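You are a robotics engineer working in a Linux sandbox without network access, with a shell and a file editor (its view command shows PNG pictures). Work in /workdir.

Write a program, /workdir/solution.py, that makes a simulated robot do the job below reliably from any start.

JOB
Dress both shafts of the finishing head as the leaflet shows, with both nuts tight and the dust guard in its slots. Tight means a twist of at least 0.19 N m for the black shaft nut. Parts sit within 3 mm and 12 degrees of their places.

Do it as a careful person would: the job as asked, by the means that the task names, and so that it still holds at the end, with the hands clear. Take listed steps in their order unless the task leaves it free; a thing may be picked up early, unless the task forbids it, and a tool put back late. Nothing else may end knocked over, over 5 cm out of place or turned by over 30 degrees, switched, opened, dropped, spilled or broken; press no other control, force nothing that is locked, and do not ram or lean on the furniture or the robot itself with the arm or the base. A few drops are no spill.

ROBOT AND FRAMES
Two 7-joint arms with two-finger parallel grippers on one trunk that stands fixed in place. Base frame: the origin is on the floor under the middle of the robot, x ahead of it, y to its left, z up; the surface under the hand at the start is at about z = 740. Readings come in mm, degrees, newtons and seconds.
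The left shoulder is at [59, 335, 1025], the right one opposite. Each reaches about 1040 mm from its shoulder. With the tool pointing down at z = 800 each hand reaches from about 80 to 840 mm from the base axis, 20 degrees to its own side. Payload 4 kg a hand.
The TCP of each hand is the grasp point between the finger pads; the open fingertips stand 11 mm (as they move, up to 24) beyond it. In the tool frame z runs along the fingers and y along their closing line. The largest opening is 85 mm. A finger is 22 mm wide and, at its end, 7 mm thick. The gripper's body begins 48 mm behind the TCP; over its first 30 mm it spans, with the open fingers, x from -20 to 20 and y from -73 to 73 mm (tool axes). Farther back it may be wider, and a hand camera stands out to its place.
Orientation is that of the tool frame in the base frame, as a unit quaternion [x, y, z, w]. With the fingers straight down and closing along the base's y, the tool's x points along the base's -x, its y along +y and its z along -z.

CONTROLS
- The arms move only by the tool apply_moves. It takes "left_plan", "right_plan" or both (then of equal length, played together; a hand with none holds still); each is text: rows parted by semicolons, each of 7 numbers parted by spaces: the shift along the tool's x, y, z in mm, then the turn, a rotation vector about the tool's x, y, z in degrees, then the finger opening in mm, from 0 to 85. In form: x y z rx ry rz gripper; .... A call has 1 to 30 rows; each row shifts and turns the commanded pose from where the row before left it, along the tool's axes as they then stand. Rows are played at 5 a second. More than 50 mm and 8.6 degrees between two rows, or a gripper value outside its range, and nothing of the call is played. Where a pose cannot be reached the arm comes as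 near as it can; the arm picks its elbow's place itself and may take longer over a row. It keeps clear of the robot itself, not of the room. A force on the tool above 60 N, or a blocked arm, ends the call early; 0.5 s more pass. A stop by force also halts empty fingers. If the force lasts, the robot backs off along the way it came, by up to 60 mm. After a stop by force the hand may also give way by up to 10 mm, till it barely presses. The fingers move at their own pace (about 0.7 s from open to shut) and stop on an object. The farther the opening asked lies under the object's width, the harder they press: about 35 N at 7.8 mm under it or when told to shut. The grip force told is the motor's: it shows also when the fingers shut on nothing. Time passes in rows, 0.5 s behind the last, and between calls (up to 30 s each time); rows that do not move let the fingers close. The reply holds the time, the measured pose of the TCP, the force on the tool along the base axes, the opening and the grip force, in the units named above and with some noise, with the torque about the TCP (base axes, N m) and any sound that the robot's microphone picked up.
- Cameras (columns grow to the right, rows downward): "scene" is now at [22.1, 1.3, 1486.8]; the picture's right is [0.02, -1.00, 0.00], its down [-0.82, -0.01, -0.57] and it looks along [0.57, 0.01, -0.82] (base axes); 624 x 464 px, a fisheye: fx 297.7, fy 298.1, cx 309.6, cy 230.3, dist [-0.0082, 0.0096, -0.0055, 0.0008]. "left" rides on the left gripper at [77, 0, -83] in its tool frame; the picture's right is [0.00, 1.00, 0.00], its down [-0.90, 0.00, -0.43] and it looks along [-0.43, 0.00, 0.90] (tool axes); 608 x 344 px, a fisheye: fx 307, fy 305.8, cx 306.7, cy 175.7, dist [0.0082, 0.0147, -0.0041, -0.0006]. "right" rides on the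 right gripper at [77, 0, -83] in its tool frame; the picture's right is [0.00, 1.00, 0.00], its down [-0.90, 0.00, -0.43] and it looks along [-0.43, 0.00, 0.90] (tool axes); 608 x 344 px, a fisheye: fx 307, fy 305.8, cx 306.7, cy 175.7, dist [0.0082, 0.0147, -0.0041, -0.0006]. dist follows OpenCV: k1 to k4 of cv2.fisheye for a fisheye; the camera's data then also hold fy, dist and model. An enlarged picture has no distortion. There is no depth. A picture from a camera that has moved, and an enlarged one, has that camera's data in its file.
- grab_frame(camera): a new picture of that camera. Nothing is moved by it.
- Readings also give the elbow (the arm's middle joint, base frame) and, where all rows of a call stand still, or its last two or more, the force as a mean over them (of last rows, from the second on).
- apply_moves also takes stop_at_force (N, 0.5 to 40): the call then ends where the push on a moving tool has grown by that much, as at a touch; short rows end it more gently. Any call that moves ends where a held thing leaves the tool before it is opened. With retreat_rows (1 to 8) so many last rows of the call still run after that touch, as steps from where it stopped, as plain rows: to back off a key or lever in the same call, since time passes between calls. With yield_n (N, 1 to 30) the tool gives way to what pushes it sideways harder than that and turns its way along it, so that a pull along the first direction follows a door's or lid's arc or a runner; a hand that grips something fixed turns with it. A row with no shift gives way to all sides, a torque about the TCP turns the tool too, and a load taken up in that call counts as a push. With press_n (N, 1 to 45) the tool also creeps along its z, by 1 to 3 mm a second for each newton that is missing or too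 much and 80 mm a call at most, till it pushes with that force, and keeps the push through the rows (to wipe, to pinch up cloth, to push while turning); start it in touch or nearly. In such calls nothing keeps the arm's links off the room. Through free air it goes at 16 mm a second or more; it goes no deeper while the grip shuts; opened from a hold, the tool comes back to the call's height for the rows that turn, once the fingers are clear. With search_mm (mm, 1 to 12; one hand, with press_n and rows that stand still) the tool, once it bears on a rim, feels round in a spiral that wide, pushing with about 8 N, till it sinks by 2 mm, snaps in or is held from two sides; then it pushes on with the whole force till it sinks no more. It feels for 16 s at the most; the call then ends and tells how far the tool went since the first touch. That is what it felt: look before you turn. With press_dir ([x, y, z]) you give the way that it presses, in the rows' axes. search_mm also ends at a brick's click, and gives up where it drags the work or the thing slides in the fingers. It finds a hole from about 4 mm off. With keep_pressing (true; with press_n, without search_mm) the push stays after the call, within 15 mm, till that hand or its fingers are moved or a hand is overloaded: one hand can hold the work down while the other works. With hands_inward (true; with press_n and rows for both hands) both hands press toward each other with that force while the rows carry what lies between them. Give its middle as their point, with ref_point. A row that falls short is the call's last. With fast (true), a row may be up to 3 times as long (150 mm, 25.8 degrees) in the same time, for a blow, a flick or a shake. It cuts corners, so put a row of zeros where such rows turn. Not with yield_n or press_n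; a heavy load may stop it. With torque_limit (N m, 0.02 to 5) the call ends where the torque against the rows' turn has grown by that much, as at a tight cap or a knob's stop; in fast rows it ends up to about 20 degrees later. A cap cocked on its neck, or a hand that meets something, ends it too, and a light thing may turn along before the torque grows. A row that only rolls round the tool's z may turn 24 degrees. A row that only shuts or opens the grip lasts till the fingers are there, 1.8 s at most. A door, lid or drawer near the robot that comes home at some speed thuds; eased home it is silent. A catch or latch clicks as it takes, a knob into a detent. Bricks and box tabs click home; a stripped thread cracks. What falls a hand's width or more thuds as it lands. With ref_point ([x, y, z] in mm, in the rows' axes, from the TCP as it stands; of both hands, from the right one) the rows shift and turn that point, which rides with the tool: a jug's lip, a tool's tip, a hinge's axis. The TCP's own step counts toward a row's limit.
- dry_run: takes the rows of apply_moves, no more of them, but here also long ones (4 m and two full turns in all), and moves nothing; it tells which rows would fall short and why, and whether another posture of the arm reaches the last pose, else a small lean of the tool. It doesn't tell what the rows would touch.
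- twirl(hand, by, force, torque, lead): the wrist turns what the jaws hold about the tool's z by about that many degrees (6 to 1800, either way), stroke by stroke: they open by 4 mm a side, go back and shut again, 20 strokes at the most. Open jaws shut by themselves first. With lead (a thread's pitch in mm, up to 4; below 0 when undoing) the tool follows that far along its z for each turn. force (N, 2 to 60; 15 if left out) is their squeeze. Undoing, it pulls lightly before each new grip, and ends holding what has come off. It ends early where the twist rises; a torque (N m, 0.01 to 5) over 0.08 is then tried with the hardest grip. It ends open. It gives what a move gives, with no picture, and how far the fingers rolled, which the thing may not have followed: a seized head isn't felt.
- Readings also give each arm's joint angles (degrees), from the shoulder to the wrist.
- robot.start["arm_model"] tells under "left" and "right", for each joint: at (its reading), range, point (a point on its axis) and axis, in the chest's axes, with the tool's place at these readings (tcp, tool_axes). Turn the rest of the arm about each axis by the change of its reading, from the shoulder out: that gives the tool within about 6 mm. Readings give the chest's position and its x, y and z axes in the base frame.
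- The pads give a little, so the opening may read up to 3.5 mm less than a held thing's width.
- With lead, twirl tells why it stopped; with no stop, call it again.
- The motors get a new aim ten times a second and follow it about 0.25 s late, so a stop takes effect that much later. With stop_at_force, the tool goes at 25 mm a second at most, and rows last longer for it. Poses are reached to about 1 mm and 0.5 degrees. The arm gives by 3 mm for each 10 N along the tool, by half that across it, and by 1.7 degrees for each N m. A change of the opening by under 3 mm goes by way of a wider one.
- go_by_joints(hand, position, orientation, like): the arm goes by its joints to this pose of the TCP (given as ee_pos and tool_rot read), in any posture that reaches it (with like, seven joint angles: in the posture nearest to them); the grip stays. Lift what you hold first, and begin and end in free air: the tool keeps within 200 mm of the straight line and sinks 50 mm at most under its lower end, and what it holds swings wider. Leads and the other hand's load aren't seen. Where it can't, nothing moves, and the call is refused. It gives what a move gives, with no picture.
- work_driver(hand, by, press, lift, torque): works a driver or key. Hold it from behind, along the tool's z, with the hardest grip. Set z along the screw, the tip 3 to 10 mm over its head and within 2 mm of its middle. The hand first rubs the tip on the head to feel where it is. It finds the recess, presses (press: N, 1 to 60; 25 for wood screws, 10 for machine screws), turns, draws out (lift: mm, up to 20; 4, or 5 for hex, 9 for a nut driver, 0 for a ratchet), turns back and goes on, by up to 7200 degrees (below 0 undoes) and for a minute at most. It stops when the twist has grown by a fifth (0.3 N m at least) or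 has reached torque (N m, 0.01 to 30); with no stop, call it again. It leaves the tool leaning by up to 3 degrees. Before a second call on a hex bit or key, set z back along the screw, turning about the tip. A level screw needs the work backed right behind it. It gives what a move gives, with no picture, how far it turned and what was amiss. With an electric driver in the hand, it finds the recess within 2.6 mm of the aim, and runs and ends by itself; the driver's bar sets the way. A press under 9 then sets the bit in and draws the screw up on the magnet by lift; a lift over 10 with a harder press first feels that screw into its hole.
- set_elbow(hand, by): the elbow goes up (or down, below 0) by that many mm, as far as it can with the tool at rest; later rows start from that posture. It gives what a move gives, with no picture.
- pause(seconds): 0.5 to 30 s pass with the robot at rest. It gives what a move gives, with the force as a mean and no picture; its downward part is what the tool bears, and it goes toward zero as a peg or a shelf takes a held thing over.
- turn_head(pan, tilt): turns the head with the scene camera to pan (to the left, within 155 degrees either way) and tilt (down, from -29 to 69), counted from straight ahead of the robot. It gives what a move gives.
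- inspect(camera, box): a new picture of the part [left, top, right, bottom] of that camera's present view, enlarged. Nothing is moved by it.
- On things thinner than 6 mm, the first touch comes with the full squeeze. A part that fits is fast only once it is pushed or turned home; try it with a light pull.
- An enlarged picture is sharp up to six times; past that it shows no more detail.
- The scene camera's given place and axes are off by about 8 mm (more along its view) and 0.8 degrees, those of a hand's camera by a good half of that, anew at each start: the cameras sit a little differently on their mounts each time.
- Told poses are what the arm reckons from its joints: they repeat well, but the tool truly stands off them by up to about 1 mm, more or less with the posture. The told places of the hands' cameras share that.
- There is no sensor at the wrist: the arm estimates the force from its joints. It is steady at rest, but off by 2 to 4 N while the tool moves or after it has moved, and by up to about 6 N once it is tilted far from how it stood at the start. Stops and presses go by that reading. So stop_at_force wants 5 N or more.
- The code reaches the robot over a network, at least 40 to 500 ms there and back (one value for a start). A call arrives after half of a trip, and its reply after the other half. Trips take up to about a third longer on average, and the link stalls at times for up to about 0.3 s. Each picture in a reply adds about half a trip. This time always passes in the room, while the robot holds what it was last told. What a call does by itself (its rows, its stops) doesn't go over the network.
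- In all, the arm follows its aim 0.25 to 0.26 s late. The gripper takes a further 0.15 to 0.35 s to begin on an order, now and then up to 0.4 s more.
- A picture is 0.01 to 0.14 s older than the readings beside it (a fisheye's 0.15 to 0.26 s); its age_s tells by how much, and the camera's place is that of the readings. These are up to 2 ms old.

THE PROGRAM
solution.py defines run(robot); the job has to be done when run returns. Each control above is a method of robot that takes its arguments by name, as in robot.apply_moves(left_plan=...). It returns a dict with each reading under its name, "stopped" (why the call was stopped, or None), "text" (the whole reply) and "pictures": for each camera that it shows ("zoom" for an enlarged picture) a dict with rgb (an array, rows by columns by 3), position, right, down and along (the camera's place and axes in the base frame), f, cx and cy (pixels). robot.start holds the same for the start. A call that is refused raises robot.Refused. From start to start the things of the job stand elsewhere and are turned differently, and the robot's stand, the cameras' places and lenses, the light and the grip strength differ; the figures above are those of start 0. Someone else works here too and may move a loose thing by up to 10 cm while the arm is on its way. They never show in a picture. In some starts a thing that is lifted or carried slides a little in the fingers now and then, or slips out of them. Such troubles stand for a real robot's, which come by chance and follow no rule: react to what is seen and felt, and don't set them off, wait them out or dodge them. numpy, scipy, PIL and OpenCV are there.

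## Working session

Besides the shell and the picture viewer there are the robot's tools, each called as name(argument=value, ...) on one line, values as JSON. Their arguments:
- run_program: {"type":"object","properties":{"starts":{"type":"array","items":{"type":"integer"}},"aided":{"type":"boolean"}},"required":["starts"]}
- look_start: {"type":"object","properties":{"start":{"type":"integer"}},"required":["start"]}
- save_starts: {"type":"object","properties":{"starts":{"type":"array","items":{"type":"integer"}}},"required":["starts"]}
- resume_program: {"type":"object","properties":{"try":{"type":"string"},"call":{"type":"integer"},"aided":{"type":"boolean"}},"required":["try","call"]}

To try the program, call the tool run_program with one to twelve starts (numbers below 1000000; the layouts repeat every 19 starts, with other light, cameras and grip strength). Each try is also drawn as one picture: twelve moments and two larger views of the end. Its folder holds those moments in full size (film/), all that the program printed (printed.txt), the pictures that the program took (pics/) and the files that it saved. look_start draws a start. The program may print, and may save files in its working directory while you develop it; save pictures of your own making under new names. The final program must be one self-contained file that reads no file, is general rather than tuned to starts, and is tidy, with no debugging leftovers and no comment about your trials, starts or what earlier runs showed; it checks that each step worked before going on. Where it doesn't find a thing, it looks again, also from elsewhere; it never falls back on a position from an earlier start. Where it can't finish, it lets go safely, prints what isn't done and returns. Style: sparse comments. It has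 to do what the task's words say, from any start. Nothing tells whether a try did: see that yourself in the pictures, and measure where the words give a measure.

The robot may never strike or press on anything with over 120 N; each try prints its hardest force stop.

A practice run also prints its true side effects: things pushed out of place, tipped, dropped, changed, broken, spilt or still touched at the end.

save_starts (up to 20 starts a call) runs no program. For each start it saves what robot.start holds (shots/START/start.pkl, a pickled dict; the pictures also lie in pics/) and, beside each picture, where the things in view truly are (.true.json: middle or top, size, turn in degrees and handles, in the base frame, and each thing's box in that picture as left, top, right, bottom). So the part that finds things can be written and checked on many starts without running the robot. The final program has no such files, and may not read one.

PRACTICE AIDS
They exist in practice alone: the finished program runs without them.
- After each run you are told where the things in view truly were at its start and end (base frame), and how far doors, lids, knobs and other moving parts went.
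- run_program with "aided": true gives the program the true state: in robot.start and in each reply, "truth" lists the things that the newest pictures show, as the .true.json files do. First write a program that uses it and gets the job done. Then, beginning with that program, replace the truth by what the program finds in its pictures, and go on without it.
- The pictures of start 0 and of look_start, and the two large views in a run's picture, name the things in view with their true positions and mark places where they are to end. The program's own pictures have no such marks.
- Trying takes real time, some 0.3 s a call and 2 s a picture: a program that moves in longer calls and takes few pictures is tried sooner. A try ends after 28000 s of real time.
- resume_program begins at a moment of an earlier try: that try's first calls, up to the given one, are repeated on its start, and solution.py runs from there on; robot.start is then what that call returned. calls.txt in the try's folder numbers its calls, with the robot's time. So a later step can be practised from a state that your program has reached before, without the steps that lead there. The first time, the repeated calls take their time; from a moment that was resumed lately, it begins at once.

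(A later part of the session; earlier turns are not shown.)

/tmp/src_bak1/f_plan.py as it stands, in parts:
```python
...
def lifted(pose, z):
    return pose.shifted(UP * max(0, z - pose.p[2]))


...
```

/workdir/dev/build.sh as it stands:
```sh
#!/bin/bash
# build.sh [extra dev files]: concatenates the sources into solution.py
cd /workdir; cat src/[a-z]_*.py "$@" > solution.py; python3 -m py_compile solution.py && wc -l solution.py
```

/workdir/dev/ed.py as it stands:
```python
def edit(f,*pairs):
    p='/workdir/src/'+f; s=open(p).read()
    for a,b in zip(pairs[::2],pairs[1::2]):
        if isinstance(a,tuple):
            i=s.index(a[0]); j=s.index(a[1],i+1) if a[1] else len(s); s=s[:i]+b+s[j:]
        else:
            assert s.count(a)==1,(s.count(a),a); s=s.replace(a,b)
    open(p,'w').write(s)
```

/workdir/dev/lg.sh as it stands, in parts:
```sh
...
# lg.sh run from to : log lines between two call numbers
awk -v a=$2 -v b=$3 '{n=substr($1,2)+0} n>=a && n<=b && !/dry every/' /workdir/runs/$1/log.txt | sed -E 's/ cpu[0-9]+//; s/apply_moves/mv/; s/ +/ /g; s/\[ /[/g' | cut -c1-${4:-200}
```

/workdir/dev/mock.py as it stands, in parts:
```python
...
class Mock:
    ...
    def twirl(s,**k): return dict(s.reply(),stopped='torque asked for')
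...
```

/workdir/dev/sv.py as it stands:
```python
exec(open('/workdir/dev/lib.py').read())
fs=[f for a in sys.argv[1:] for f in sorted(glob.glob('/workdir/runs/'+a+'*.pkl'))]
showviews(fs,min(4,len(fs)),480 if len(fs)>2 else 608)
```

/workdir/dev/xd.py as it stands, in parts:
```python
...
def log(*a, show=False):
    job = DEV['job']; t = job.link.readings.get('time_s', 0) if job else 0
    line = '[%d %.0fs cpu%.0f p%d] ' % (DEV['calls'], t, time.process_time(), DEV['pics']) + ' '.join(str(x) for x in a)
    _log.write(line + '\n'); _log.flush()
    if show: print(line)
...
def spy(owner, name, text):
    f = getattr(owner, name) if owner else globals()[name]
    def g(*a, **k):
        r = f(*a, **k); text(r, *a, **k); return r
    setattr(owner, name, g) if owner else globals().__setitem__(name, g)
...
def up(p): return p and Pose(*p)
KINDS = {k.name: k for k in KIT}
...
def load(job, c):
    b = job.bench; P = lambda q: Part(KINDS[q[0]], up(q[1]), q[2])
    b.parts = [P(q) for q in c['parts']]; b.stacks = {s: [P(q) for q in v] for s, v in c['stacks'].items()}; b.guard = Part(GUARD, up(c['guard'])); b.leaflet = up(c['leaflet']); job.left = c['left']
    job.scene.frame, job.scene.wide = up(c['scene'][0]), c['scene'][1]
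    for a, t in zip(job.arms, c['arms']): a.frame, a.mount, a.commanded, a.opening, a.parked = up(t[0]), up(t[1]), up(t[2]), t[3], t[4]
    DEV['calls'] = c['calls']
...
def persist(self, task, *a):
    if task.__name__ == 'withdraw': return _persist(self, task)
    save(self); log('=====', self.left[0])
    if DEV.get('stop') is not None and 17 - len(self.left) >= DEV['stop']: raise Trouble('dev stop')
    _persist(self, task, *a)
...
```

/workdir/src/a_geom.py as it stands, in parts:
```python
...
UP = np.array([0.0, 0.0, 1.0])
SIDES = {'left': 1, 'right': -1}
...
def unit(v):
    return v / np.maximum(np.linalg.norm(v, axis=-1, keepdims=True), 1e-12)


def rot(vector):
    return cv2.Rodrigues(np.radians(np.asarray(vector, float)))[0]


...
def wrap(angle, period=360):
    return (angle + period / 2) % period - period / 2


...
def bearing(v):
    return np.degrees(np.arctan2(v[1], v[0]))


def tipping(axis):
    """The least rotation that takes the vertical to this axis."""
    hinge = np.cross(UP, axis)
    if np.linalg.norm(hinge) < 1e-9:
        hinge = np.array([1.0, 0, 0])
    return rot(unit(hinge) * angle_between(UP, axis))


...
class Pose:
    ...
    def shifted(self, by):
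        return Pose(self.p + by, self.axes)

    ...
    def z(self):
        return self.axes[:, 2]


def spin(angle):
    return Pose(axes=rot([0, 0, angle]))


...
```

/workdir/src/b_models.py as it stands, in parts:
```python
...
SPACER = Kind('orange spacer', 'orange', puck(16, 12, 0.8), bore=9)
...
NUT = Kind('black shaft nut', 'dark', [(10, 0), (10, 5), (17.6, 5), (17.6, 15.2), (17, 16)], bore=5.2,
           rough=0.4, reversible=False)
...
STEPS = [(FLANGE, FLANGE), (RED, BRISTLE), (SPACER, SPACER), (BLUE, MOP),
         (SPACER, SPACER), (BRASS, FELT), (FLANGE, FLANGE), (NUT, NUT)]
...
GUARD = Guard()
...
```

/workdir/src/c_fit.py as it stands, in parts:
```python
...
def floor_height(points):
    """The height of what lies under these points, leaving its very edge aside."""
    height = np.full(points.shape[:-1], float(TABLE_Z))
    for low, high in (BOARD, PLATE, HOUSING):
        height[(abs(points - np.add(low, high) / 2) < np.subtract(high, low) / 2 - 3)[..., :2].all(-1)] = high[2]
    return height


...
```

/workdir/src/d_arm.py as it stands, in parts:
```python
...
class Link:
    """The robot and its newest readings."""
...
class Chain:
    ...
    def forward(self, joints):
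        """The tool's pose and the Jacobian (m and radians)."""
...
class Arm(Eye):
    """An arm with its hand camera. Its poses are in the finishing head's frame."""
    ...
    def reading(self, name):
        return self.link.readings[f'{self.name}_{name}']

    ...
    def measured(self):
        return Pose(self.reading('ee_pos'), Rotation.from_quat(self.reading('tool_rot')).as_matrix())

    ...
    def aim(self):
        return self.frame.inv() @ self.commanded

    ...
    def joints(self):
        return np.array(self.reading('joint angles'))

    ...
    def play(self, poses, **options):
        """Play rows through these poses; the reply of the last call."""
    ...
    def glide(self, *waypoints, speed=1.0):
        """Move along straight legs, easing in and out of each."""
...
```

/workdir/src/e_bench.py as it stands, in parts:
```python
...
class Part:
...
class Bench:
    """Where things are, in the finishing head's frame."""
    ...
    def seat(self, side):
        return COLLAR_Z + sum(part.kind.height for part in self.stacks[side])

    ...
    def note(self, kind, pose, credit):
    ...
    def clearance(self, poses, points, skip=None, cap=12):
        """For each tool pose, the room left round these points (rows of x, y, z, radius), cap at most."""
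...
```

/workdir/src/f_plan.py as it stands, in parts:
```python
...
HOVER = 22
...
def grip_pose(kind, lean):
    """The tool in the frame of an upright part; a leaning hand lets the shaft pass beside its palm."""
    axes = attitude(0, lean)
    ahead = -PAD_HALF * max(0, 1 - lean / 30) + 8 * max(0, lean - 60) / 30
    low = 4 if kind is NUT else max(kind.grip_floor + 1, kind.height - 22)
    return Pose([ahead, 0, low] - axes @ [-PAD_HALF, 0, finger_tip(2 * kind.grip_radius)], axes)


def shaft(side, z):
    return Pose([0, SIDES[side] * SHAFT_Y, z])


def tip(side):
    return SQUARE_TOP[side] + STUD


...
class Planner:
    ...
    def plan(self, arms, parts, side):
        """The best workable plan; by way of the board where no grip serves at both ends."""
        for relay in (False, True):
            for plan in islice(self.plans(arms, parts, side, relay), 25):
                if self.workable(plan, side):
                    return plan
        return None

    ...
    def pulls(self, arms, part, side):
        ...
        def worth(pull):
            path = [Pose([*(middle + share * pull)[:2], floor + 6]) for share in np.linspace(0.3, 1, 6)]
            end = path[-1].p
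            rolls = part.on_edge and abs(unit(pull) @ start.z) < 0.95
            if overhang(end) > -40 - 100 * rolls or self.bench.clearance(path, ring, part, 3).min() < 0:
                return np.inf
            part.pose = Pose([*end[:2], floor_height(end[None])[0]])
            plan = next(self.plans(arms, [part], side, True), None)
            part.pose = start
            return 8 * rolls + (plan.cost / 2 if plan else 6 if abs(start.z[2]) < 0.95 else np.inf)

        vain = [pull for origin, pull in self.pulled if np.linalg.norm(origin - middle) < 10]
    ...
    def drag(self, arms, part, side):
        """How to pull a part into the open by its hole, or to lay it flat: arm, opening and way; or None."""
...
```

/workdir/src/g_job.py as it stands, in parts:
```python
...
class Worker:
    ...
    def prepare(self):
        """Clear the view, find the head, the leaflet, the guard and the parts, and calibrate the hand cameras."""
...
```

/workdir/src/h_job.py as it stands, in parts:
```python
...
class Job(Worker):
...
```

```bash
cd /workdir && for s in 24 20 31; do grep -h "twirl" runs/038_start$s/log.txt | sed -E "s/'lead[^}]*//; s/cpu[0-9]+ p[0-9]+//" | cut -c1-300; grep -ci "crack\|sound\|click" runs/038_start$s/log.txt; grep "w 3[0-9]\.\|w 2[0-9]\." runs/038_start$s/log.txt | sed -E 's/.* w ([0-9.]+ [0-9.]+) j.*/\1/' | sort | uniq -c | sort -rn | head -2; done; ls runs/038_start24 | head -30; grep -i twirl runs/038_start24/calls.txt | head
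```

```text
[104 236s ]     twirl r {'by': 720, 'torque': 0.32, } [  0.1  67.8 199.9] F [-0.1  2.2  0.1] w 54.0 0.0 j [ 42  32   8  80  -5  68 -62]  fingers rolled: 720.0 strokes: 5
[109 297s ]     twirl r {'by': 720, 'torque': 0.32, } [  0.1  68.  195.5] F [ 0.7  0.  -1. ] w 53.5 0.0 j [ 51  33  22  81 -13  68 -84]  fingers rolled: 720.0 strokes: 5
[114 357s ]     twirl r {'by': 720, 'torque': 0.32, } [  0.5  67.6 194. ] F [ 1.2 -0.7 -1. ] w 53.5 0.1 j [ 49  33  20  81 -12  68 -90]  fingers rolled: 720.0 strokes: 5
[119 378s ]     twirl r {'by': 720, 'torque': 0.32, } [  0.4  67.5 192.1] F [ 0.1  0.5 -1.5] w 53.1 0.0 j [ 24  35 -23  80  14  68  59] the twist at the wrist rose to the torque asked for fingers rolled: 2.0 strokes: 2
[165 457s ]     twirl r {'by': 300, 'torque': 0.32, } [  0.1  68.1 191.9] F [-0.6  0.2 -0.6] w 52.7 0.1 j [33 33 -8 80  5 67  1] the twist at the wrist rose to the torque asked for fingers rolled: 71.0 strokes: 3
[208 551s ]     twirl r {'by': 300, 'torque': 0.5, } [  0.1  68.  192.2] F [-0.6 -0.3  0.6] w 53.1 0.0 j [ 44  33  10  81  -6  67 -28]  fingers rolled: 300.0 strokes: 5
[251 634s ]     twirl r {'by': 300, 'torque': 0.5, } [  0.8  68.2 191.9] F [ 0.2  1.5 -1.7] w 54.0 0.0 j [ 40  32   3  81  -2  66 -26]  fingers rolled: 300.0 strokes: 3
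[294 735s ]     twirl r {'by': 300, 'torque': 0.8, } [  1.5  67.7 193.2] F [-0.6  1.7 -2.1] w 54.4 0.1 j [ 38  33   1  80  -1  68 -33]  fingers rolled: 300.0 strokes: 6
[337 827s ]     twirl r {'by': 300, 'torque': 1.2, } [  0.6  68.2 190.4] F [ 1.3  0.4 -0.5] w 54.0 0.1 j [ 44  33   9  81  -5  66 -28]  fingers rolled: 300.0 strokes: 5
0
      4 35.7 22.8
      4 35.7 22.5
[102 203s ]     twirl l {'by': 720, 'torque': 0.32, } [ -0.2  67.9 198.8] F [ 0.4  0.4 -0.8] w 54.0 0.0 j [ 11  49 -31  54  23  82  89]  fingers rolled: 720.0 strokes: 5
[107 262s ]     twirl l {'by': 720, 'torque': 0.32, } [ -0.1  68.5 196.2] F [ 1.2 -1.   0.6] w 54.0 0.1 j [ 12  47 -26  57  19  80  93]  fingers rolled: 720.0 strokes: 5
[112 331s ]     twirl l {'by': 720, 'torque': 0.32, } [ -0.3  68.5 193.8] F [ 0.3 -0.9 -1.4] w 54.0 0.1 j [ 18  45 -12  58   8  77  36] the twist at the wrist rose to the torque asked for fingers rolled: 682.0 strokes: 6
[158 403s ]     twirl l {'by': 300, 'torque': 0.32, } [ -0.4  68.3 191.9] F [ 1.8 -1.6 -2. ] w 53.2 0.0 j [22 45 -2 57  2 78 -3] the twist at the wrist rose to the torque asked for fingers rolled: 71.0 strokes: 3
[201 473s ]     twirl l {'by': 300, 'torque': 0.5, } [ -0.5  68.5 191.6] F [ 0.   0.2 -0.4] w 51.9 0.1 j [22 45 -4 57  3 78  0] the twist at the wrist rose to the torque asked for fingers rolled: 70.0 strokes: 3
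[244 543s ]     twirl l {'by': 300, 'torque': 0.5, } [ -0.5  68.6 192.3] F [ 1.2  0.6 -1.5] w 51.9 0.1 j [22 45 -4 57  3 78  0] the twist at the wrist rose to the torque asked for fingers rolled: 70.0 strokes: 3
[287 637s ]     twirl l {'by': 300, 'torque': 0.8, } [ -0.6  68.  191.3] F [ 1.4 -0.4 -1.9] w 53.2 0.1 j [ 26  45   6  57  -5  78 -44] the twist at the wrist rose to the torque asked for fingers rolled: 124.0 strokes: 5
[330 738s ]     twirl l {'by': 300, 'torque': 1.2, } [ -0.2  68.4 191.6] F [ 0.2  0.3 -0.2] w 52.8 0.1 j [ 18  46 -12  57   8  78  33]  fingers rolled: 300.0 strokes: 5
0
      6 34.9 42.8
      4 34.9 42.5
[105 206s ]     twirl r {'by': 720, 'torque': 0.32, } [ -0.2  68.1 200.8] F [ 0.4 -0.2 -1.8] w 53.9 0.1 j [ 21  51   4  43  -4  86 -76]  fingers rolled: 720.0 strokes: 5
[110 265s ]     twirl r {'by': 720, 'torque': 0.32, } [ -0.1  68.6 196.1] F [ 0.5  0.3 -1. ] w 53.3 0.2 j [ 23  52  12  42 -10  87 -88]  fingers rolled: 720.0 strokes: 5
[115 331s ]     twirl r {'by': 720, 'torque': 0.32, } [  0.4  68.7 193.3] F [-0.6 -0.6 -1.4] w 53.3 0.1 j [ 21  52   2  42  -1  86 -29] the twist at the wrist rose to the torque asked for fingers rolled: 685.0 strokes: 6
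[161 398s ]     twirl r {'by': 300, 'torque': 0.32, } [ -0.5  68.  191.4] F [ 0.1 -0.7 -1.2] w 53.3 0.0 j [18 52 -4 43  3 85  4] the twist at the wrist rose to the torque asked for fingers rolled: 72.0 strokes: 3
[204 475s ]     twirl r {'by': 300, 'torque': 0.5, } [  0.3  68.5 191.9] F [ 0.3 -0.6 -1. ] w 53.3 0.1 j [18 52 -6 43  5 85 16] the twist at the wrist rose to the torque asked for fingers rolled: 96.0 strokes: 4
[247 545s ]     twirl r {'by': 300, 'torque': 0.5, } [ -0.4  68.4 191.4] F [ 0.5  0.7 -0.8] w 53.3 0.1 j [ 21  52   5  44  -4  85 -38] the twist at the wrist rose to the torque asked for fingers rolled: 90.0 strokes: 3
[290 613s ]     twirl r {'by': 300, 'torque': 0.8, } [  0.2  68.3 192.2] F [ 1.2 -0.3 -0.8] w 53.3 0.1 j [ 22  52   5  44  -4  85 -38] it turns too hard, or the strokes slip, at about 0.53 N m fingers rolled: 90.0 strokes: 3
[333 685s ]     twirl r {'by': 300, 'torque': 1.2, } [ -0.3  68.4 192.1] F [ 0.   0.1 -0.5] w 53.3 0.0 j [ 20  52   3  43  -2  85 -26]  fingers rolled: 300.0 strokes: 3
0
      6 34.7 26.7
      4 34.7 26.9
calls.txt
ck0069.pkl
film
film.png
log.txt
pics
printed.txt
solution.py
v006_guard.pkl
v023_ex0.pkl
v023_ex1.pkl
v024_held.pkl
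v025_seat.pkl
v026_seat.pkl
v027_seat.pkl
v028_seat.pkl
v029_seat.pkl
104 236.0 s twirl
109 296.8 s twirl
114 357.2 s twirl
119 378.1 s twirl
165 457.0 s twirl
208 550.6 s twirl
251 634.5 s twirl
294 734.9 s twirl
337 827.4 s twirl
```

```bash
cd /workdir && python3 - <<'EOF'
import json,glob
f=sorted(glob.glob('shots/3/**/*.true.json',recursive=True))[0]; print(f)
d=json.load(open(f)); d=d if isinstance(d,list) else d.get('things',d)
print([t for t in d if 'nut' in t['name']][:1])
EOF
grep -n "truth" dev/x[1-7].py | head -5; python3 dev/sv.py 038_start24/v029_seat 038_start20/v028_seat
```

```text
shots/3/pics/000_left.true.json
[{'name': 'black shaft nut', 'centre': [332.0, 209.0, 748.0], 'size': [36.0, 36.0, 16.0], 'yaw': 49.0, 'tilt': 0, 'foot_top_z': [740.0, 756.0], 'box': [308, 14, 336, 42]}]
dev/x1.py:13:    g=[t for t in robot.start['truth'] if 'guard' in t['name']][0]['centre']
dev/x1.py:35:        c=a.frame.into([t['centre'] for t in robot.start['truth'] if t['name']==name][idx])
dev/x2.py:3:    g=[t for t in robot.start['truth'] if 'guard' in t['name']][0]['centre']
dev/x3.py:4:    g=[t for t in robot.start['truth'] if 'guard' in t['name']][0]['centre']
dev/x3.py:16:    D['truth']=link.robot.inspect(camera='scene',box=[0,0,620,460])['truth']
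```

View /tmp/a.png

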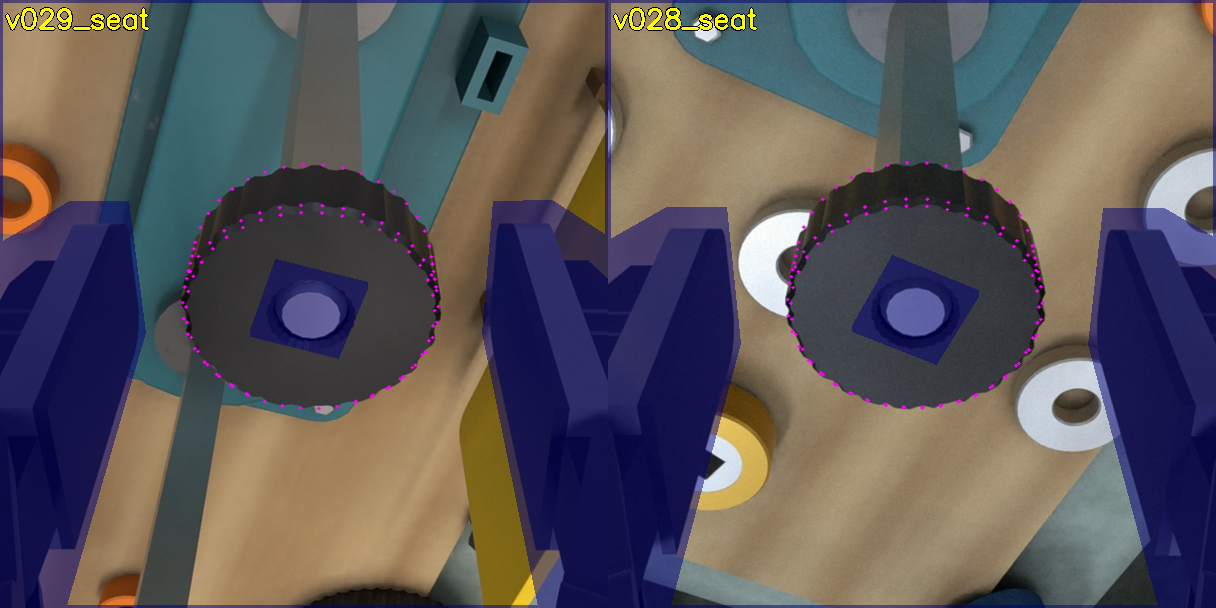

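```bash
cd /workdir && cat > /tmp/e7.py <<'EOF'
exec(open('/workdir/dev/ed.py').read())
edit('f_plan.py', '''            return 8 * rolls + (plan.cost / 2 if plan else 6 if abs(start.z[2]) < 0.95 else np.inf)
''', '''            if plan is None and abs(start.z[2]) > 0.95:
                return np.inf
            headroom = self.bench.clearance([Pose(end + 100 * UP)], np.zeros((1, 4)), part, 100)[0]
            return 5 * rolls + (plan.cost / 2 if plan else 15 - headroom / 10)
''')
EOF
python3 /tmp/e7.py && cat > dev/t43.py <<'EOF'
import sys; argv=sys.argv; sys.argv=argv[:1]
exec(open('/workdir/dev/lib.py').read())
class R: pass
def world(ck):
    c=pickle.load(open(ck,'rb')); r=R(); r.start=c['start']; link=Link(r); up=lambda p:p and Pose(*p)
    arms=[Arm(link,x) for x in SIDES]; b=Bench(); P=lambda q:Part(KINDS[q[0]],up(q[1]),q[2])
    b.parts=[P(q) for q in c['parts']]; b.stacks={s:[P(q) for q in v] for s,v in c['stacks'].items()}; b.guard=Part(GUARD,up(c['guard'])); b.leaflet=up(c['leaflet'])
    for a,t in zip(arms,c['arms']): a.frame,a.mount,a.commanded=up(t[0]),up(t[1]),up(t[2])
    return arms,b
def case(ck,x,y,axis):
    arms,b=world(ck); pl=Planner(b); b.parts=[q for q in b.parts if q.kind is not SPACER]
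    pose=Pose([x,y,0],tipping(unit(np.array(axis,float))))@Pose(-SPACER.middle); pts=pose.out(SPACER.hull)
    q=Part(SPACER,pose.shifted(-UP*(pts[:,2]-floor_height(pts)).min()),1); b.parts.append(q); t=time.time()
    p=pl.plan(arms,[q],'right')
    if p: r='grip relay' if p.relay else 'grip'
    else:
        d=pl.drag(arms,q,'right'); r=d and 'drag %s %s z%s'%(d[0].name,(d[2][3].p-d[2][1].p).round(),d[2][1].z.round(1))
    print(x,y,np.round(axis,1),r,'%.0fs'%(time.time()-t),flush=True)
ck='/workdir/runs/037_start27/ck0354.pkl'
if argv[1]=='a': print(world(ck)[1].leaflet.p); case(ck,164.8,-80.7,rot([0,0,169])@[1,0,0])
else:
    for x,y in ((163,-80),(185,-85),(165,-105),(165,-55),(205,-85),(215,-60)):
        for a in (0,30,60,90,120,150): case(ck,x,y,rot([0,0,a])@[1,0,0])
        case(ck,x,y,UP)
EOF
python3 dev/t43.py a
cat > dev/x13.py <<'EOF'

def nut_yaw(self, arm, side):
    r = self.link('inspect', camera=arm.name, box=[200, 100, 400, 300])
    c = arm.frame.out(shaft(side, 170).p)
    t = min((t for t in r['truth'] if 'nut' in t['name']), key=lambda t: np.linalg.norm(t['centre'] - c), default=None)
    return t['yaw'] if t else np.nan
def nutwork(self):
    side = 'left'
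    for step in STEPS[:-1]: self.bench.stacks[side].append(Part(step[0], shaft(side, self.bench.seat(side))))
    self.left = self.left[-3:-2]
    self.persist(self.fit, NUT, side); self.left.pop(0)
    level = self.bench.seat(side) - NUT.height + 1
    grip = grip_pose(NUT, 0)
    arm = [a for a in self.arms if not a.parked][0]
    def home(to):
        arm.glide(shaft(side, level) @ spin(bearing(arm.aim.axes[:, 0])) @ grip, speed=0.4)
        arm.glide(*[arm.aim @ spin(-s * (arm.joints[6] * np.sign(arm.chain.forward(arm.joints)[1][3:, 6] @ arm.measured.z) - to)) for s in (0.5, 1)])
    home(0); y0 = nut_yaw(self, arm, side); h0 = bearing(arm.pose.axes[:, 0]); arm.grip(0)
    for name, step, n in (('undo', -2.5, 18), ('do', 2.5, 34)):
        out = []
        for _ in range(n):
            arm.play([arm.aim @ spin(step)]); tq = -arm.reading('ft_torque')[2]
            out.append('%.0f/%.0f/%.2f' % (-wrap(bearing(arm.pose.axes[:, 0]) - h0), -wrap(nut_yaw(self, arm, side) - y0), tq))
        log(name, arm.reading('grip_force'), *out, show=True)
    for T in (0.32, 0.32, 0.32):
        arm.grip(2 * NUT.radius + 18); home(50); arm.grip(0); arm.play([arm.aim @ spin(-8 * k) for k in range(1, 12)]); arm.grip(2 * NUT.radius + 18)
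        y1 = nut_yaw(self, arm, side)
        why = arm.twirl(300, T); text = self.link.readings['text']; arm.grip(2 * NUT.radius + 18)
        log('TW', T, why[-20:], *[l for l in text.split('\n') if 'rolled' in l], -wrap(y1 - y0), '->', -wrap(nut_yaw(self, arm, side) - y0), show=True)
    arm.glide(lifted(arm.aim, tip(side) + HOVER + grip.p[2]))
def work(self):
    self.prepare()
    if self.scene.frame.p[1] < 0: return nutwork(self)
    self.left = self.left[-1:]
    self.bench.parts = [q for q in self.bench.parts if q.kind is not SPACER]
    self.bench.note(SPACER, Pose([150, -80, -6]), 0.5).dropped = True
    self.persist(self.fit, SPACER, 'right'); self.left.pop(0)
Job.work = work
spy(Worker, 'examine', lambda r, s, a, p: r.kind is SPACER and log('seen', r.middle, r.pose.z, show=True))
EOF
bash dev/build.sh dev/xd.py dev/x13.py; (nohup python3 dev/t43.py b > /tmp/t43 2>&1 &)
```

```text
[218.64 135.71 -10.75]
164.8 -80.7 [-1.   0.2  0. ] grip 1s
2185 solution.py
```

run_program(starts=[24,21,27,8,46,65], aided=true)

```text
start 24: the program ran to its end; ended at 559 s after 266 calls; force stops 0; side effects: none; picture: runs/039_start24/film.png
truly, at the start (base frame, mm): steel flange middle [355.0, 40.0, 758.0], turned -90.0 degrees; red scouring drum middle [554.0, 256.0, 770.0], turned -97.0 degrees; orange spacer middle [471.0, -349.0, 760.0], turned 156.0 degrees; blue scouring drum middle [329.0, 232.0, 770.0], turned -41.0 degrees; orange spacer middle [382.0, -133.0, 760.0], turned -165.0 degrees; brass edge burnisher middle [457.0, 286.0, 761.0], turned 79.0 degrees; steel flange middle [295.0, 128.0, 754.0], turned -106.0 degrees; steel flange middle [350.0, -33.0, 758.0], turned 115.0 degrees; black bristle wheel middle [594.0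, -354.0, 770.0], turned 175.0 degrees; orange spacer middle [291.0, -127.0, 753.0], turned -151.0 degrees; white cloth mop middle [339.0, -436.0, 769.0], turned 162.0 degrees; orange spacer middle [454.0, -470.0, 746.0], turned -75.0 degrees; green felt wheel middle [312.0, -295.0, 768.0], turned -87.0 degrees; steel flange middle [528.0, 144.0, 758.0], turned 77.0 degrees; yellow dust guard middle [572.0, -80.0, 806.0], turned -90.0 degrees; black shaft nut middle [277.0, -18.0, 748.0], turned 155.0 degrees
truly, at the end (base frame, mm): steel flange middle [355.0, 40.0, 758.0], turned -90.0 degrees; red scouring drum middle [554.0, 256.0, 770.0], turned -97.0 degrees; orange spacer middle [471.0, -349.0, 760.0], turned 156.0 degrees; blue scouring drum middle [329.0, 232.0, 770.0], turned -41.0 degrees; orange spacer middle [382.0, -133.0, 760.0], turned -165.0 degrees; brass edge burnisher middle [457.0, 287.0, 760.0], turned 79.0 degrees; steel flange middle [295.0, 128.0, 754.0], turned -106.0 degrees; steel flange middle [350.0, -33.0, 758.0], turned 115.0 degrees; black bristle wheel middle [594.0, -354.0, 770.0], turned 175.0 degrees; orange spacer middle [291.0, -127.0, 753.0], turned -151.0 degrees; white cloth mop middle [339.0, -436.0, 769.0], turned 162.0 degrees; orange spacer middle [454.0, -470.0, 746.0], turned -75.0 degrees; green felt wheel middle [312.0, -295.0, 768.0], turned -87.0 degrees; steel flange middle [528.0, 144.0, 758.0], turned 77.0 degrees; yellow dust guard middle [572.0, -80.0, 806.0], turned -90.0 degrees; black shaft nut middle [465.0, -12.0, 927.0], turned -175.0 degrees
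[58 102s cpu3 p16] TROUBLE the right arm finds no clear way
[161 409s cpu17 p48] undo 22.6 -2/-1/0.34 -4/-4/0.21 -7/-6/0.29 -10/-9/0.28 -12/-11/0.24 -15/-14/0.18 -17/-16/0.18 -20/-19/0.21 -22/-21/0.13 -25/-24/0.04 -27/-26/0.04 -30/-29/-0.06 -32/-31/-0.00 -35/-34/0.03 -37/-36/0.07 -40/-39/0.04 -42/-41/-0.03 -45/-44/-0.07
[229 456s cpu18 p82] do 22.6 -42/-41/-0.05 -40/-39/-0.01 -38/-37/0.02 -35/-34/-0.10 -33/-32/-0.02 -30/-29/-0.07 -28/-27/0.01 -25/-24/-0.15 -23/-22/-0.09 -21/-20/-0.21 -18/-17/-0.18 -15/-15/-0.21 -13/-12/-0.25 -11/-10/-0.34 -8/-7/-0.31 -6/-5/-0.40 -3/-3/-0.15 -1/-0/-0.35 2/-0/-0.44 4/-0/-0.43 7/-0/-0.37 9/-0/-0.31 12/-0/-0.18 15/-0/-0.20 17/-0/-0.21 20/-0/-0.17 22/-0/-0.23 25/-0/-0.04 27/-0/-0.04 29/-0/-0.18 32/-0/-0.45 34/-0/-0.43 37/-0/-0.29 39/-0/-0.26
[240 487s cpu18 p84] TW 0.32 the torque asked for fingers rolled: 71.0 -85.0 -> -0.0
[251 519s cpu18 p86] TW 0.32 the torque asked for fingers rolled: 71.0 -88.0 -> -0.0
[262 551s cpu18 p88] TW 0.32 the torque asked for fingers rolled: 71.0 -88.0 -> -0.0
The finishing head is dressed.
[266 559s cpu18 p88] end

start 21: the program ran to its end; ended at 528 s after 259 calls; force stops 0; side effects: none; picture: runs/039_start21/film.png
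truly, at the start (base frame, mm): steel flange middle [423.0, 64.0, 744.0], turned -41.0 degrees; red scouring drum middle [686.0, 303.0, 770.0], turned 103.0 degrees; orange spacer middle [515.0, -92.0, 760.0], turned 93.0 degrees; blue scouring drum middle [426.0, 251.0, 756.0], turned -13.0 degrees; orange spacer middle [632.0, -418.0, 746.0], turned -13.0 degrees; brass edge burnisher middle [603.0, 305.0, 763.0], turned 75.0 degrees; steel flange middle [508.0, 108.0, 758.0], turned -73.0 degrees; steel flange middle [524.0, 199.0, 758.0], turned -24.0 degrees; black bristle wheel middle [769.0, -320.0, 767.0], turned 75.0 degrees; orange spacer middle [589.0, -232.0, 760.0], turned 162.0 degrees; white cloth mop middle [510.0, -359.0, 769.0], turned -57.0 degrees; orange spacer middle [737.0, -195.0, 760.0], turned -70.0 degrees; green felt wheel middle [463.0, -197.0, 768.0], turned 176.0 degrees; steel flange middle [516.0, 10.0, 758.0], turned -135.0 degrees; yellow dust guard middle [722.0, -30.0, 806.0], turned -90.0 degrees; black shaft nut middle [442.0, -109.0, 752.0], turned -100.0 degrees
truly, at the end (base frame, mm): steel flange middle [423.0, 64.0, 744.0], turned -41.0 degrees; red scouring drum middle [686.0, 303.0, 770.0], turned 103.0 degrees; orange spacer middle [515.0, -92.0, 760.0], turned 93.0 degrees; blue scouring drum middle [426.0, 251.0, 756.0], turned -13.0 degrees; orange spacer middle [632.0, -418.0, 746.0], turned -13.0 degrees; brass edge burnisher middle [603.0, 305.0, 763.0], turned 75.0 degrees; steel flange middle [508.0, 108.0, 758.0], turned -73.0 degrees; steel flange middle [524.0, 199.0, 758.0], turned -24.0 degrees; black bristle wheel middle [769.0, -320.0, 767.0], turned 75.0 degrees; orange spacer middle [589.0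, -232.0, 760.0], turned 162.0 degrees; white cloth mop middle [510.0, -359.0, 769.0], turned -57.0 degrees; orange spacer middle [737.0, -195.0, 760.0], turned -70.0 degrees; green felt wheel middle [463.0, -197.0, 768.0], turned 176.0 degrees; steel flange middle [516.0, 10.0, 758.0], turned -135.0 degrees; yellow dust guard middle [722.0, -30.0, 806.0], turned -90.0 degrees; black shaft nut middle [442.0, -109.0, 752.0], turned -100.0 degrees
[154 384s cpu18 p47] undo 43.2 -2/-0/0.23 -4/-0/0.36 -7/-0/0.19 -9/-0/0.28 -12/-0/0.12 -14/-0/0.08 -17/-0/-0.02 -19/-0/0.05 -22/-0/0.03 -25/-0/0.08 -27/-0/-0.01 -30/-0/-0.02 -32/-0/-0.04 -35/-0/-0.08 -37/-0/-0.16 -40/-0/-0.00 -42/-0/-0.05 -45/-0/-0.04
[222 428s cpu18 p81] do 41.3 -42/-0/-0.17 -40/-0/-0.11 -38/-0/-0.18 -35/-0/-0.18 -32/-0/-0.03 -30/-0/0.02 -27/-0/-0.11 -25/-0/-0.10 -22/-0/-0.18 -20/-0/-0.23 -17/-0/-0.20 -15/-0/-0.32 -13/-0/-0.21 -10/-0/-0.21 -8/-0/-0.16 -5/-0/-0.37 -3/-0/-0.29 -0/-0/-0.38 2/-0/-0.40 5/-0/-0.56 7/-0/-0.51 9/-0/-0.81 11/-0/-0.72 14/-0/-0.65 17/-0/-0.60 19/-0/-0.52 22/-0/-0.40 25/-0/-0.45 27/-0/-0.27 30/-0/-0.25 33/-0/-0.20 35/-0/-0.11 37/-0/-0.56 39/-0/-0.71
[233 458s cpu19 p83] TW 0.32 the torque asked for fingers rolled: 72.0 -0.0 -> -0.0
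[244 489s cpu19 p85] TW 0.32 the torque asked for fingers rolled: 70.0 -0.0 -> -0.0
[255 520s cpu19 p87] TW 0.32 the torque asked for fingers rolled: 70.0 -0.0 -> -0.0
The finishing head is dressed.
[259 528s cpu19 p87] end

start 27: the program ran to its end; ended at 301 s after 145 calls; force stops 0; side effects: none; picture: runs/039_start27/film.png
truly, at the start (base frame, mm): steel flange middle [543.0, 212.0, 758.0], turned 94.0 degrees; red scouring drum middle [629.0, 304.0, 770.0], turned -7.0 degrees; orange spacer middle [589.0, -138.0, 760.0], turned -71.0 degrees; blue scouring drum middle [501.0, 359.0, 770.0], turned -79.0 degrees; orange spacer middle [532.0, -163.0, 760.0], turned 139.0 degrees; brass edge burnisher middle [591.0, 386.0, 761.0], turned 172.0 degrees; steel flange middle [451.0, 227.0, 757.0], turned -177.0 degrees; steel flange middle [482.0, 57.0, 758.0], turned -180.0 degrees; black bristle wheel middle [765.0, -264.0, 768.0], turned 17.0 degrees; white cloth mop middle [465.0, -311.0, 769.0], turned 61.0 degrees; orange spacer middle [622.0, -255.0, 760.0], turned 71.0 degrees; green felt wheel middle [432.0, -151.0, 763.0], turned 175.0 degrees; steel flange middle [729.0, 220.0, 758.0], turned -19.0 degrees; yellow dust guard middle [722.0, 20.0, 806.0], turned -90.0 degrees; black shaft nut middle [416.0, 140.0, 748.0], turned 23.0 degrees; black shaft nut middle [424.0, -19.0, 748.0], turned -77.0 degrees
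truly, at the end (base frame, mm): steel flange middle [543.0, 212.0, 758.0], turned 94.0 degrees; red scouring drum middle [629.0, 304.0, 770.0], turned -7.0 degrees; orange spacer middle [589.0, -138.0, 760.0], turned -71.0 degrees; blue scouring drum middle [501.0, 359.0, 770.0], turned -79.0 degrees; orange spacer middle [532.0, -163.0, 760.0], turned 139.0 degrees; brass edge burnisher middle [591.0, 386.0, 761.0], turned 172.0 degrees; steel flange middle [451.0, 227.0, 757.0], turned -177.0 degrees; steel flange middle [482.0, 57.0, 758.0], turned -180.0 degrees; black bristle wheel middle [765.0, -264.0, 768.0], turned 17.0 degrees; orange spacer middle [615.0, -47.0, 800.0], turned -146.0 degrees; white cloth mop middle [465.0, -311.0, 769.0], turned 61.0 degrees; orange spacer middle [622.0, -255.0, 760.0], turned 71.0 degrees; green felt wheel middle [432.0, -151.0, 763.0], turned 175.0 degrees; steel flange middle [729.0, 220.0, 758.0], turned -19.0 degrees; yellow dust guard middle [722.0, 20.0, 806.0], turned -90.0 degrees; black shaft nut middle [416.0, 140.0, 748.0], turned 23.0 degrees
[85 148s cpu25 p25] seen [149.2 -80.7   0.3] [ 0.6 -0.   0.8]
[85 148s cpu41 p25] dragplan [149.2 -80.7   0.3] ('right', 0.0, array([ 0.1,  0.8, -0.6]), array([ 0.4, -0.6, -0.7]), array([ 37.6, -13.7,  -7.4]))
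[102 191s cpu45 p27] seen [164.1 -87.4   2. ] [-1.   0.2 -0. ]
[102 191s cpu69 p27] dragplan [164.1 -87.4   2. ] ('right', 0.0, array([ 0.1,  0.8, -0.6]), array([ 0.4, -0.6, -0.7]), array([40.,  0.,  0.]))
[119 244s cpu72 p29] seen [190.1 -91.2  -8. ] [-0. -0.  1.]
The finishing head is dressed.
[145 301s cpu74 p31] end

start 8: the program ran to its end; ended at 230 s after 119 calls; force stops 0; side effects: none; picture: runs/039_start8/film.png
truly, at the start (base frame, mm): steel flange middle [543.0, 212.0, 758.0], turned 95.0 degrees; red scouring drum middle [629.0, 304.0, 770.0], turned -7.0 degrees; orange spacer middle [589.0, -138.0, 760.0], turned -71.0 degrees; blue scouring drum middle [501.0, 359.0, 770.0], turned -79.0 degrees; orange spacer middle [532.0, -163.0, 760.0], turned 140.0 degrees; brass edge burnisher middle [590.0, 386.0, 761.0], turned 172.0 degrees; steel flange middle [451.0, 227.0, 757.0], turned -177.0 degrees; steel flange middle [482.0, 57.0, 758.0], turned -180.0 degrees; black bristle wheel middle [765.0, -264.0, 768.0], turned 17.0 degrees; white cloth mop middle [465.0, -311.0, 769.0], turned 61.0 degrees; orange spacer middle [622.0, -255.0, 760.0], turned 71.0 degrees; green felt wheel middle [432.0, -151.0, 763.0], turned 175.0 degrees; steel flange middle [729.0, 220.0, 758.0], turned -19.0 degrees; yellow dust guard middle [722.0, 20.0, 806.0], turned -90.0 degrees; black shaft nut middle [416.0, 140.0, 748.0], turned 23.0 degrees; black shaft nut middle [424.0, -19.0, 748.0], turned -77.0 degrees
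truly, at the end (base frame, mm): steel flange middle [543.0, 212.0, 758.0], turned 95.0 degrees; red scouring drum middle [629.0, 304.0, 770.0], turned -7.0 degrees; orange spacer middle [589.0, -138.0, 760.0], turned -71.0 degrees; blue scouring drum middle [501.0, 359.0, 770.0], turned -79.0 degrees; orange spacer middle [532.0, -163.0, 760.0], turned 140.0 degrees; brass edge burnisher middle [590.0, 386.0, 761.0], turned 172.0 degrees; steel flange middle [451.0, 227.0, 757.0], turned -177.0 degrees; steel flange middle [482.0, 57.0, 758.0], turned -180.0 degrees; black bristle wheel middle [765.0, -264.0, 768.0], turned 17.0 degrees; orange spacer middle [615.0, -48.0, 800.0], turned 141.0 degrees; white cloth mop middle [465.0, -311.0, 769.0], turned 61.0 degrees; orange spacer middle [622.0, -255.0, 760.0], turned 71.0 degrees; green felt wheel middle [432.0, -151.0, 763.0], turned 175.0 degrees; steel flange middle [729.0, 220.0, 758.0], turned -19.0 degrees; yellow dust guard middle [722.0, 20.0, 806.0], turned -90.0 degrees; black shaft nut middle [416.0, 140.0, 748.0], turned 23.0 degrees
[75 116s cpu14 p23] seen [148.5 -81.3   0.3] [0.6 0.  0.8]
[75 116s cpu31 p23] dragplan [148.5 -81.3   0.3] ('right', 0.0, array([ 0.1,  0.8, -0.6]), array([ 0.4, -0.6, -0.7]), array([ 37.6, -13.7,  -7.5]))
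[92 162s cpu36 p25] seen [167.3 -86.4   2. ] [-1.   0.3  0. ]
The finishing head is dressed.
[119 230s cpu39 p27] end

start 46: the program ran to its end; ended at 251 s after 133 calls; force stops 0; side effects: none; picture: runs/039_start46/film.png
truly, at the start (base frame, mm): steel flange middle [543.0, 212.0, 758.0], turned 95.0 degrees; red scouring drum middle [629.0, 304.0, 770.0], turned -7.0 degrees; orange spacer middle [589.0, -138.0, 760.0], turned -71.0 degrees; blue scouring drum middle [501.0, 359.0, 770.0], turned -79.0 degrees; orange spacer middle [532.0, -163.0, 760.0], turned 140.0 degrees; brass edge burnisher middle [590.0, 386.0, 761.0], turned 172.0 degrees; steel flange middle [451.0, 227.0, 757.0], turned -177.0 degrees; steel flange middle [482.0, 57.0, 758.0], turned -180.0 degrees; black bristle wheel middle [765.0, -264.0, 768.0], turned 17.0 degrees; white cloth mop middle [465.0, -311.0, 769.0], turned 61.0 degrees; orange spacer middle [622.0, -255.0, 760.0], turned 71.0 degrees; green felt wheel middle [432.0, -151.0, 763.0], turned 175.0 degrees; steel flange middle [729.0, 220.0, 758.0], turned -19.0 degrees; yellow dust guard middle [722.0, 20.0, 806.0], turned -90.0 degrees; black shaft nut middle [416.0, 140.0, 748.0], turned 23.0 degrees; black shaft nut middle [424.0, -19.0, 748.0], turned -77.0 degrees
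truly, at the end (base frame, mm): steel flange middle [543.0, 212.0, 758.0], turned 95.0 degrees; red scouring drum middle [629.0, 304.0, 770.0], turned -7.0 degrees; orange spacer middle [589.0, -138.0, 760.0], turned -71.0 degrees; blue scouring drum middle [501.0, 359.0, 770.0], turned -79.0 degrees; orange spacer middle [532.0, -163.0, 760.0], turned 140.0 degrees; brass edge burnisher middle [590.0, 386.0, 761.0], turned 172.0 degrees; steel flange middle [451.0, 227.0, 757.0], turned -177.0 degrees; steel flange middle [482.0, 57.0, 758.0], turned -180.0 degrees; black bristle wheel middle [765.0, -264.0, 768.0], turned 17.0 degrees; orange spacer middle [615.0, -47.0, 800.0], turned -117.0 degrees; white cloth mop middle [465.0, -311.0, 769.0], turned 61.0 degrees; orange spacer middle [622.0, -255.0, 760.0], turned 71.0 degrees; green felt wheel middle [432.0, -151.0, 763.0], turned 175.0 degrees; steel flange middle [729.0, 220.0, 758.0], turned -19.0 degrees; yellow dust guard middle [722.0, 20.0, 806.0], turned -90.0 degrees; black shaft nut middle [416.0, 140.0, 748.0], turned 23.0 degrees
[75 117s cpu17 p23] seen [148.7 -81.7   2.2] [0.6 0.  0.8]
[75 117s cpu34 p23] dragplan [148.7 -81.7   2.2] ('right', 0.0, array([ 0.1,  0.8, -0.6]), array([ 0.4, -0.6, -0.7]), array([ 37.6, -13.7,  -7.6]))
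[92 161s cpu38 p25] seen [166.9 -86.4   2. ] [ 1.  -0.3 -0. ]
[92 161s cpu61 p25] dragplan [166.9 -86.4   2. ] ('right', 0.0, array([ 0.1,  0.8, -0.6]), array([ 0.4, -0.6, -0.7]), array([40.,  0.,  0.]))
[109 208s cpu64 p27] seen [194.1 -88.3  -8. ] [0. 0. 1.]
The finishing head is dressed.
[133 251s cpu65 p29] end

start 65: the program ran to its end; ended at 269 s after 135 calls; force stops 0; side effects: none; picture: runs/039_start65/film.png
truly, at the start (base frame, mm): steel flange middle [543.0, 212.0, 758.0], turned 95.0 degrees; red scouring drum middle [629.0, 304.0, 770.0], turned -7.0 degrees; orange spacer middle [589.0, -138.0, 760.0], turned -71.0 degrees; blue scouring drum middle [501.0, 359.0, 770.0], turned -79.0 degrees; orange spacer middle [532.0, -163.0, 760.0], turned 140.0 degrees; brass edge burnisher middle [590.0, 386.0, 761.0], turned 172.0 degrees; steel flange middle [451.0, 227.0, 757.0], turned -177.0 degrees; steel flange middle [482.0, 57.0, 758.0], turned -180.0 degrees; black bristle wheel middle [765.0, -264.0, 768.0], turned 17.0 degrees; white cloth mop middle [465.0, -311.0, 769.0], turned 61.0 degrees; orange spacer middle [622.0, -255.0, 760.0], turned 71.0 degrees; green felt wheel middle [432.0, -151.0, 763.0], turned 175.0 degrees; steel flange middle [729.0, 220.0, 758.0], turned -19.0 degrees; yellow dust guard middle [722.0, 20.0, 806.0], turned -90.0 degrees; black shaft nut middle [416.0, 140.0, 748.0], turned 23.0 degrees; black shaft nut middle [424.0, -19.0, 748.0], turned -77.0 degrees
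truly, at the end (base frame, mm): steel flange middle [543.0, 212.0, 758.0], turned 95.0 degrees; red scouring drum middle [629.0, 304.0, 770.0], turned -7.0 degrees; orange spacer middle [589.0, -138.0, 760.0], turned -71.0 degrees; blue scouring drum middle [501.0, 359.0, 770.0], turned -79.0 degrees; orange spacer middle [532.0, -163.0, 760.0], turned 140.0 degrees; brass edge burnisher middle [590.0, 386.0, 761.0], turned 172.0 degrees; steel flange middle [451.0, 227.0, 757.0], turned -177.0 degrees; steel flange middle [482.0, 57.0, 758.0], turned -180.0 degrees; black bristle wheel middle [765.0, -264.0, 768.0], turned 17.0 degrees; orange spacer middle [615.0, -47.0, 800.0], turned -139.0 degrees; white cloth mop middle [465.0, -311.0, 769.0], turned 61.0 degrees; orange spacer middle [622.0, -255.0, 760.0], turned 71.0 degrees; green felt wheel middle [432.0, -151.0, 763.0], turned 175.0 degrees; steel flange middle [729.0, 220.0, 758.0], turned -19.0 degrees; yellow dust guard middle [722.0, 20.0, 806.0], turned -90.0 degrees; black shaft nut middle [416.0, 140.0, 748.0], turned 23.0 degrees
[75 115s cpu16 p23] seen [148.9 -81.4   0.3] [0.6 0.  0.8]
[75 115s cpu31 p23] dragplan [148.9 -81.4   0.3] ('right', 0.0, array([ 0.1,  0.8, -0.6]), array([ 0.4, -0.6, -0.7]), array([ 37.6, -13.7,  -7.5]))
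[92 157s cpu35 p25] seen [166.3 -84.    2. ] [ 1.  -0.3  0. ]
[92 157s cpu85 p25] dragplan [166.3 -84.    2. ] ('right', 0.0, array([ 0. ,  0.8, -0.6]), array([0.5, 0.5, 0.7]), array([ 20. , -34.6,   0. ]))
[109 212s cpu87 p27] seen [185.6 -95.7  -8. ] [0. 0. 1.]
The finishing head is dressed.
[135 269s cpu88 p29] end
```

```bash
cat /tmp/t43
```

```text
163 -80 [1. 0. 0.] drag right [ 12. -69.   0.] z[ 0.1  0.7 -0.7] 62s
163 -80 [0.9 0.5 0. ] drag right [38. 14.  0.] z[ 0.1  0.8 -0.6] 33s
163 -80 [0.5 0.9 0. ] drag right [35. 61.  0.] z[ 0.1  0.8 -0.6] 41s
163 -80 [0. 1. 0.] drag right [ 12. -69.   0.] z[ 0.1  0.7 -0.7] 35s
163 -80 [-0.5  0.9  0. ] drag right [ 20. -35.   0.] z[ 0.   0.8 -0.6] 23s
163 -80 [-0.9  0.5  0. ] drag right [ 20. -35.   0.] z[ 0.   0.8 -0.6] 57s
163 -80 [0. 0. 1.] drag right [ 20. -35.   0.] z[ 0.1  0.8 -0.6] 36s
185 -85 [1. 0. 0.] drag right [40.  0.  0.] z[ 0.2  0.6 -0.7] 37s
185 -85 [0.9 0.5 0. ] drag right [38. 14.  0.] z[ 0.2  0.6 -0.7] 43s
185 -85 [0.5 0.9 0. ] drag right [20. 35.  0.] z[ 0.3  0.6 -0.7] 34s
185 -85 [0. 1. 0.] drag right [  7. -39.   0.] z[ 0.2  0.6 -0.7] 26s
185 -85 [-0.5  0.9  0. ] drag right [ 20. -35.   0.] z[ 0.2  0.6 -0.7] 46s
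185 -85 [-0.9  0.5  0. ] drag right [ 38. -14.   0.] z[ 0.1  0.7 -0.7] 23s
185 -85 [0. 0. 1.] grip 1s
165 -105 [1. 0. 0.] drag right [40.  0.  0.] z[ 0.3  0.8 -0.6] 17s
165 -105 [0.9 0.5 0. ] drag right [38. 14.  0.] z[ 0.1  0.7 -0.7] 14s
165 -105 [0.5 0.9 0. ] drag right [20. 35.  0.] z[ 0.3  0.6 -0.7] 26s
165 -105 [0. 1. 0.] drag right [  7. -39.   0.] z[ 0.1  0.7 -0.7] 15s
165 -105 [-0.5  0.9  0. ] drag right [ 20. -35.   0.] z[ 0.1  0.8 -0.6] 16s
165 -105 [-0.9  0.5  0. ] drag right [ 31. -26.   0.] z[ 0.1  0.8 -0.6] 19s
165 -105 [0. 0. 1.] drag right [ 20. -35.   0.] z[ 0.3  0.6 -0.7] 17s
165 -55 [1. 0. 0.] None 48s
165 -55 [0.9 0.5 0. ] None 49s
165 -55 [0.5 0.9 0. ] drag right [35. 61.  0.] z[ 0.1  0.8 -0.6] 32s
165 -55 [0. 1. 0.] drag right [ 12. -69.   0.] z[ 0.   0.7 -0.7] 30s
165 -55 [-0.5  0.9  0. ] drag right [ 12. -69.   0.] z[ 0.   0.8 -0.6] 52s
165 -55 [-0.9  0.5  0. ] None 67s
165 -55 [0. 0. 1.] drag right [ 20. -35.   0.] z[ 0.1  0.7 -0.7] 45s
205 -85 [1. 0. 0.] drag right [40.  0.  0.] z[ 0.3  0.6 -0.7] 21s
205 -85 [0.9 0.5 0. ] grip 0s
205 -85 [0.5 0.9 0. ] grip 0s
205 -85 [0. 1. 0.] grip 0s
205 -85 [-0.5  0.9  0. ] drag right [ 20. -35.   0.] z[ 0.4  0.7 -0.6] 26s
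205 -85 [-0.9  0.5  0. ] drag right [ 38. -14.   0.] z[ 0.3  0.6 -0.7] 22s
205 -85 [0. 0. 1.] grip 1s
215 -60 [1. 0. 0.] drag right [ 31. -26.   0.] z[ 0.3  0.8 -0.6] 39s
215 -60 [0.9 0.5 0. ] grip 0s
215 -60 [0.5 0.9 0. ] grip 0s
215 -60 [0. 1. 0.] drag right [  7. -39.   0.] z[ 0.3  0.6 -0.7] 22s
215 -60 [-0.5  0.9  0. ] drag right [ 20. -35.   0.] z[ 0.3  0.8 -0.6] 21s
215 -60 [-0.9  0.5  0. ] drag right [ 31. -26.   0.] z[ 0.3  0.8 -0.6] 25s
215 -60 [0. 0. 1.] grip 0s
```

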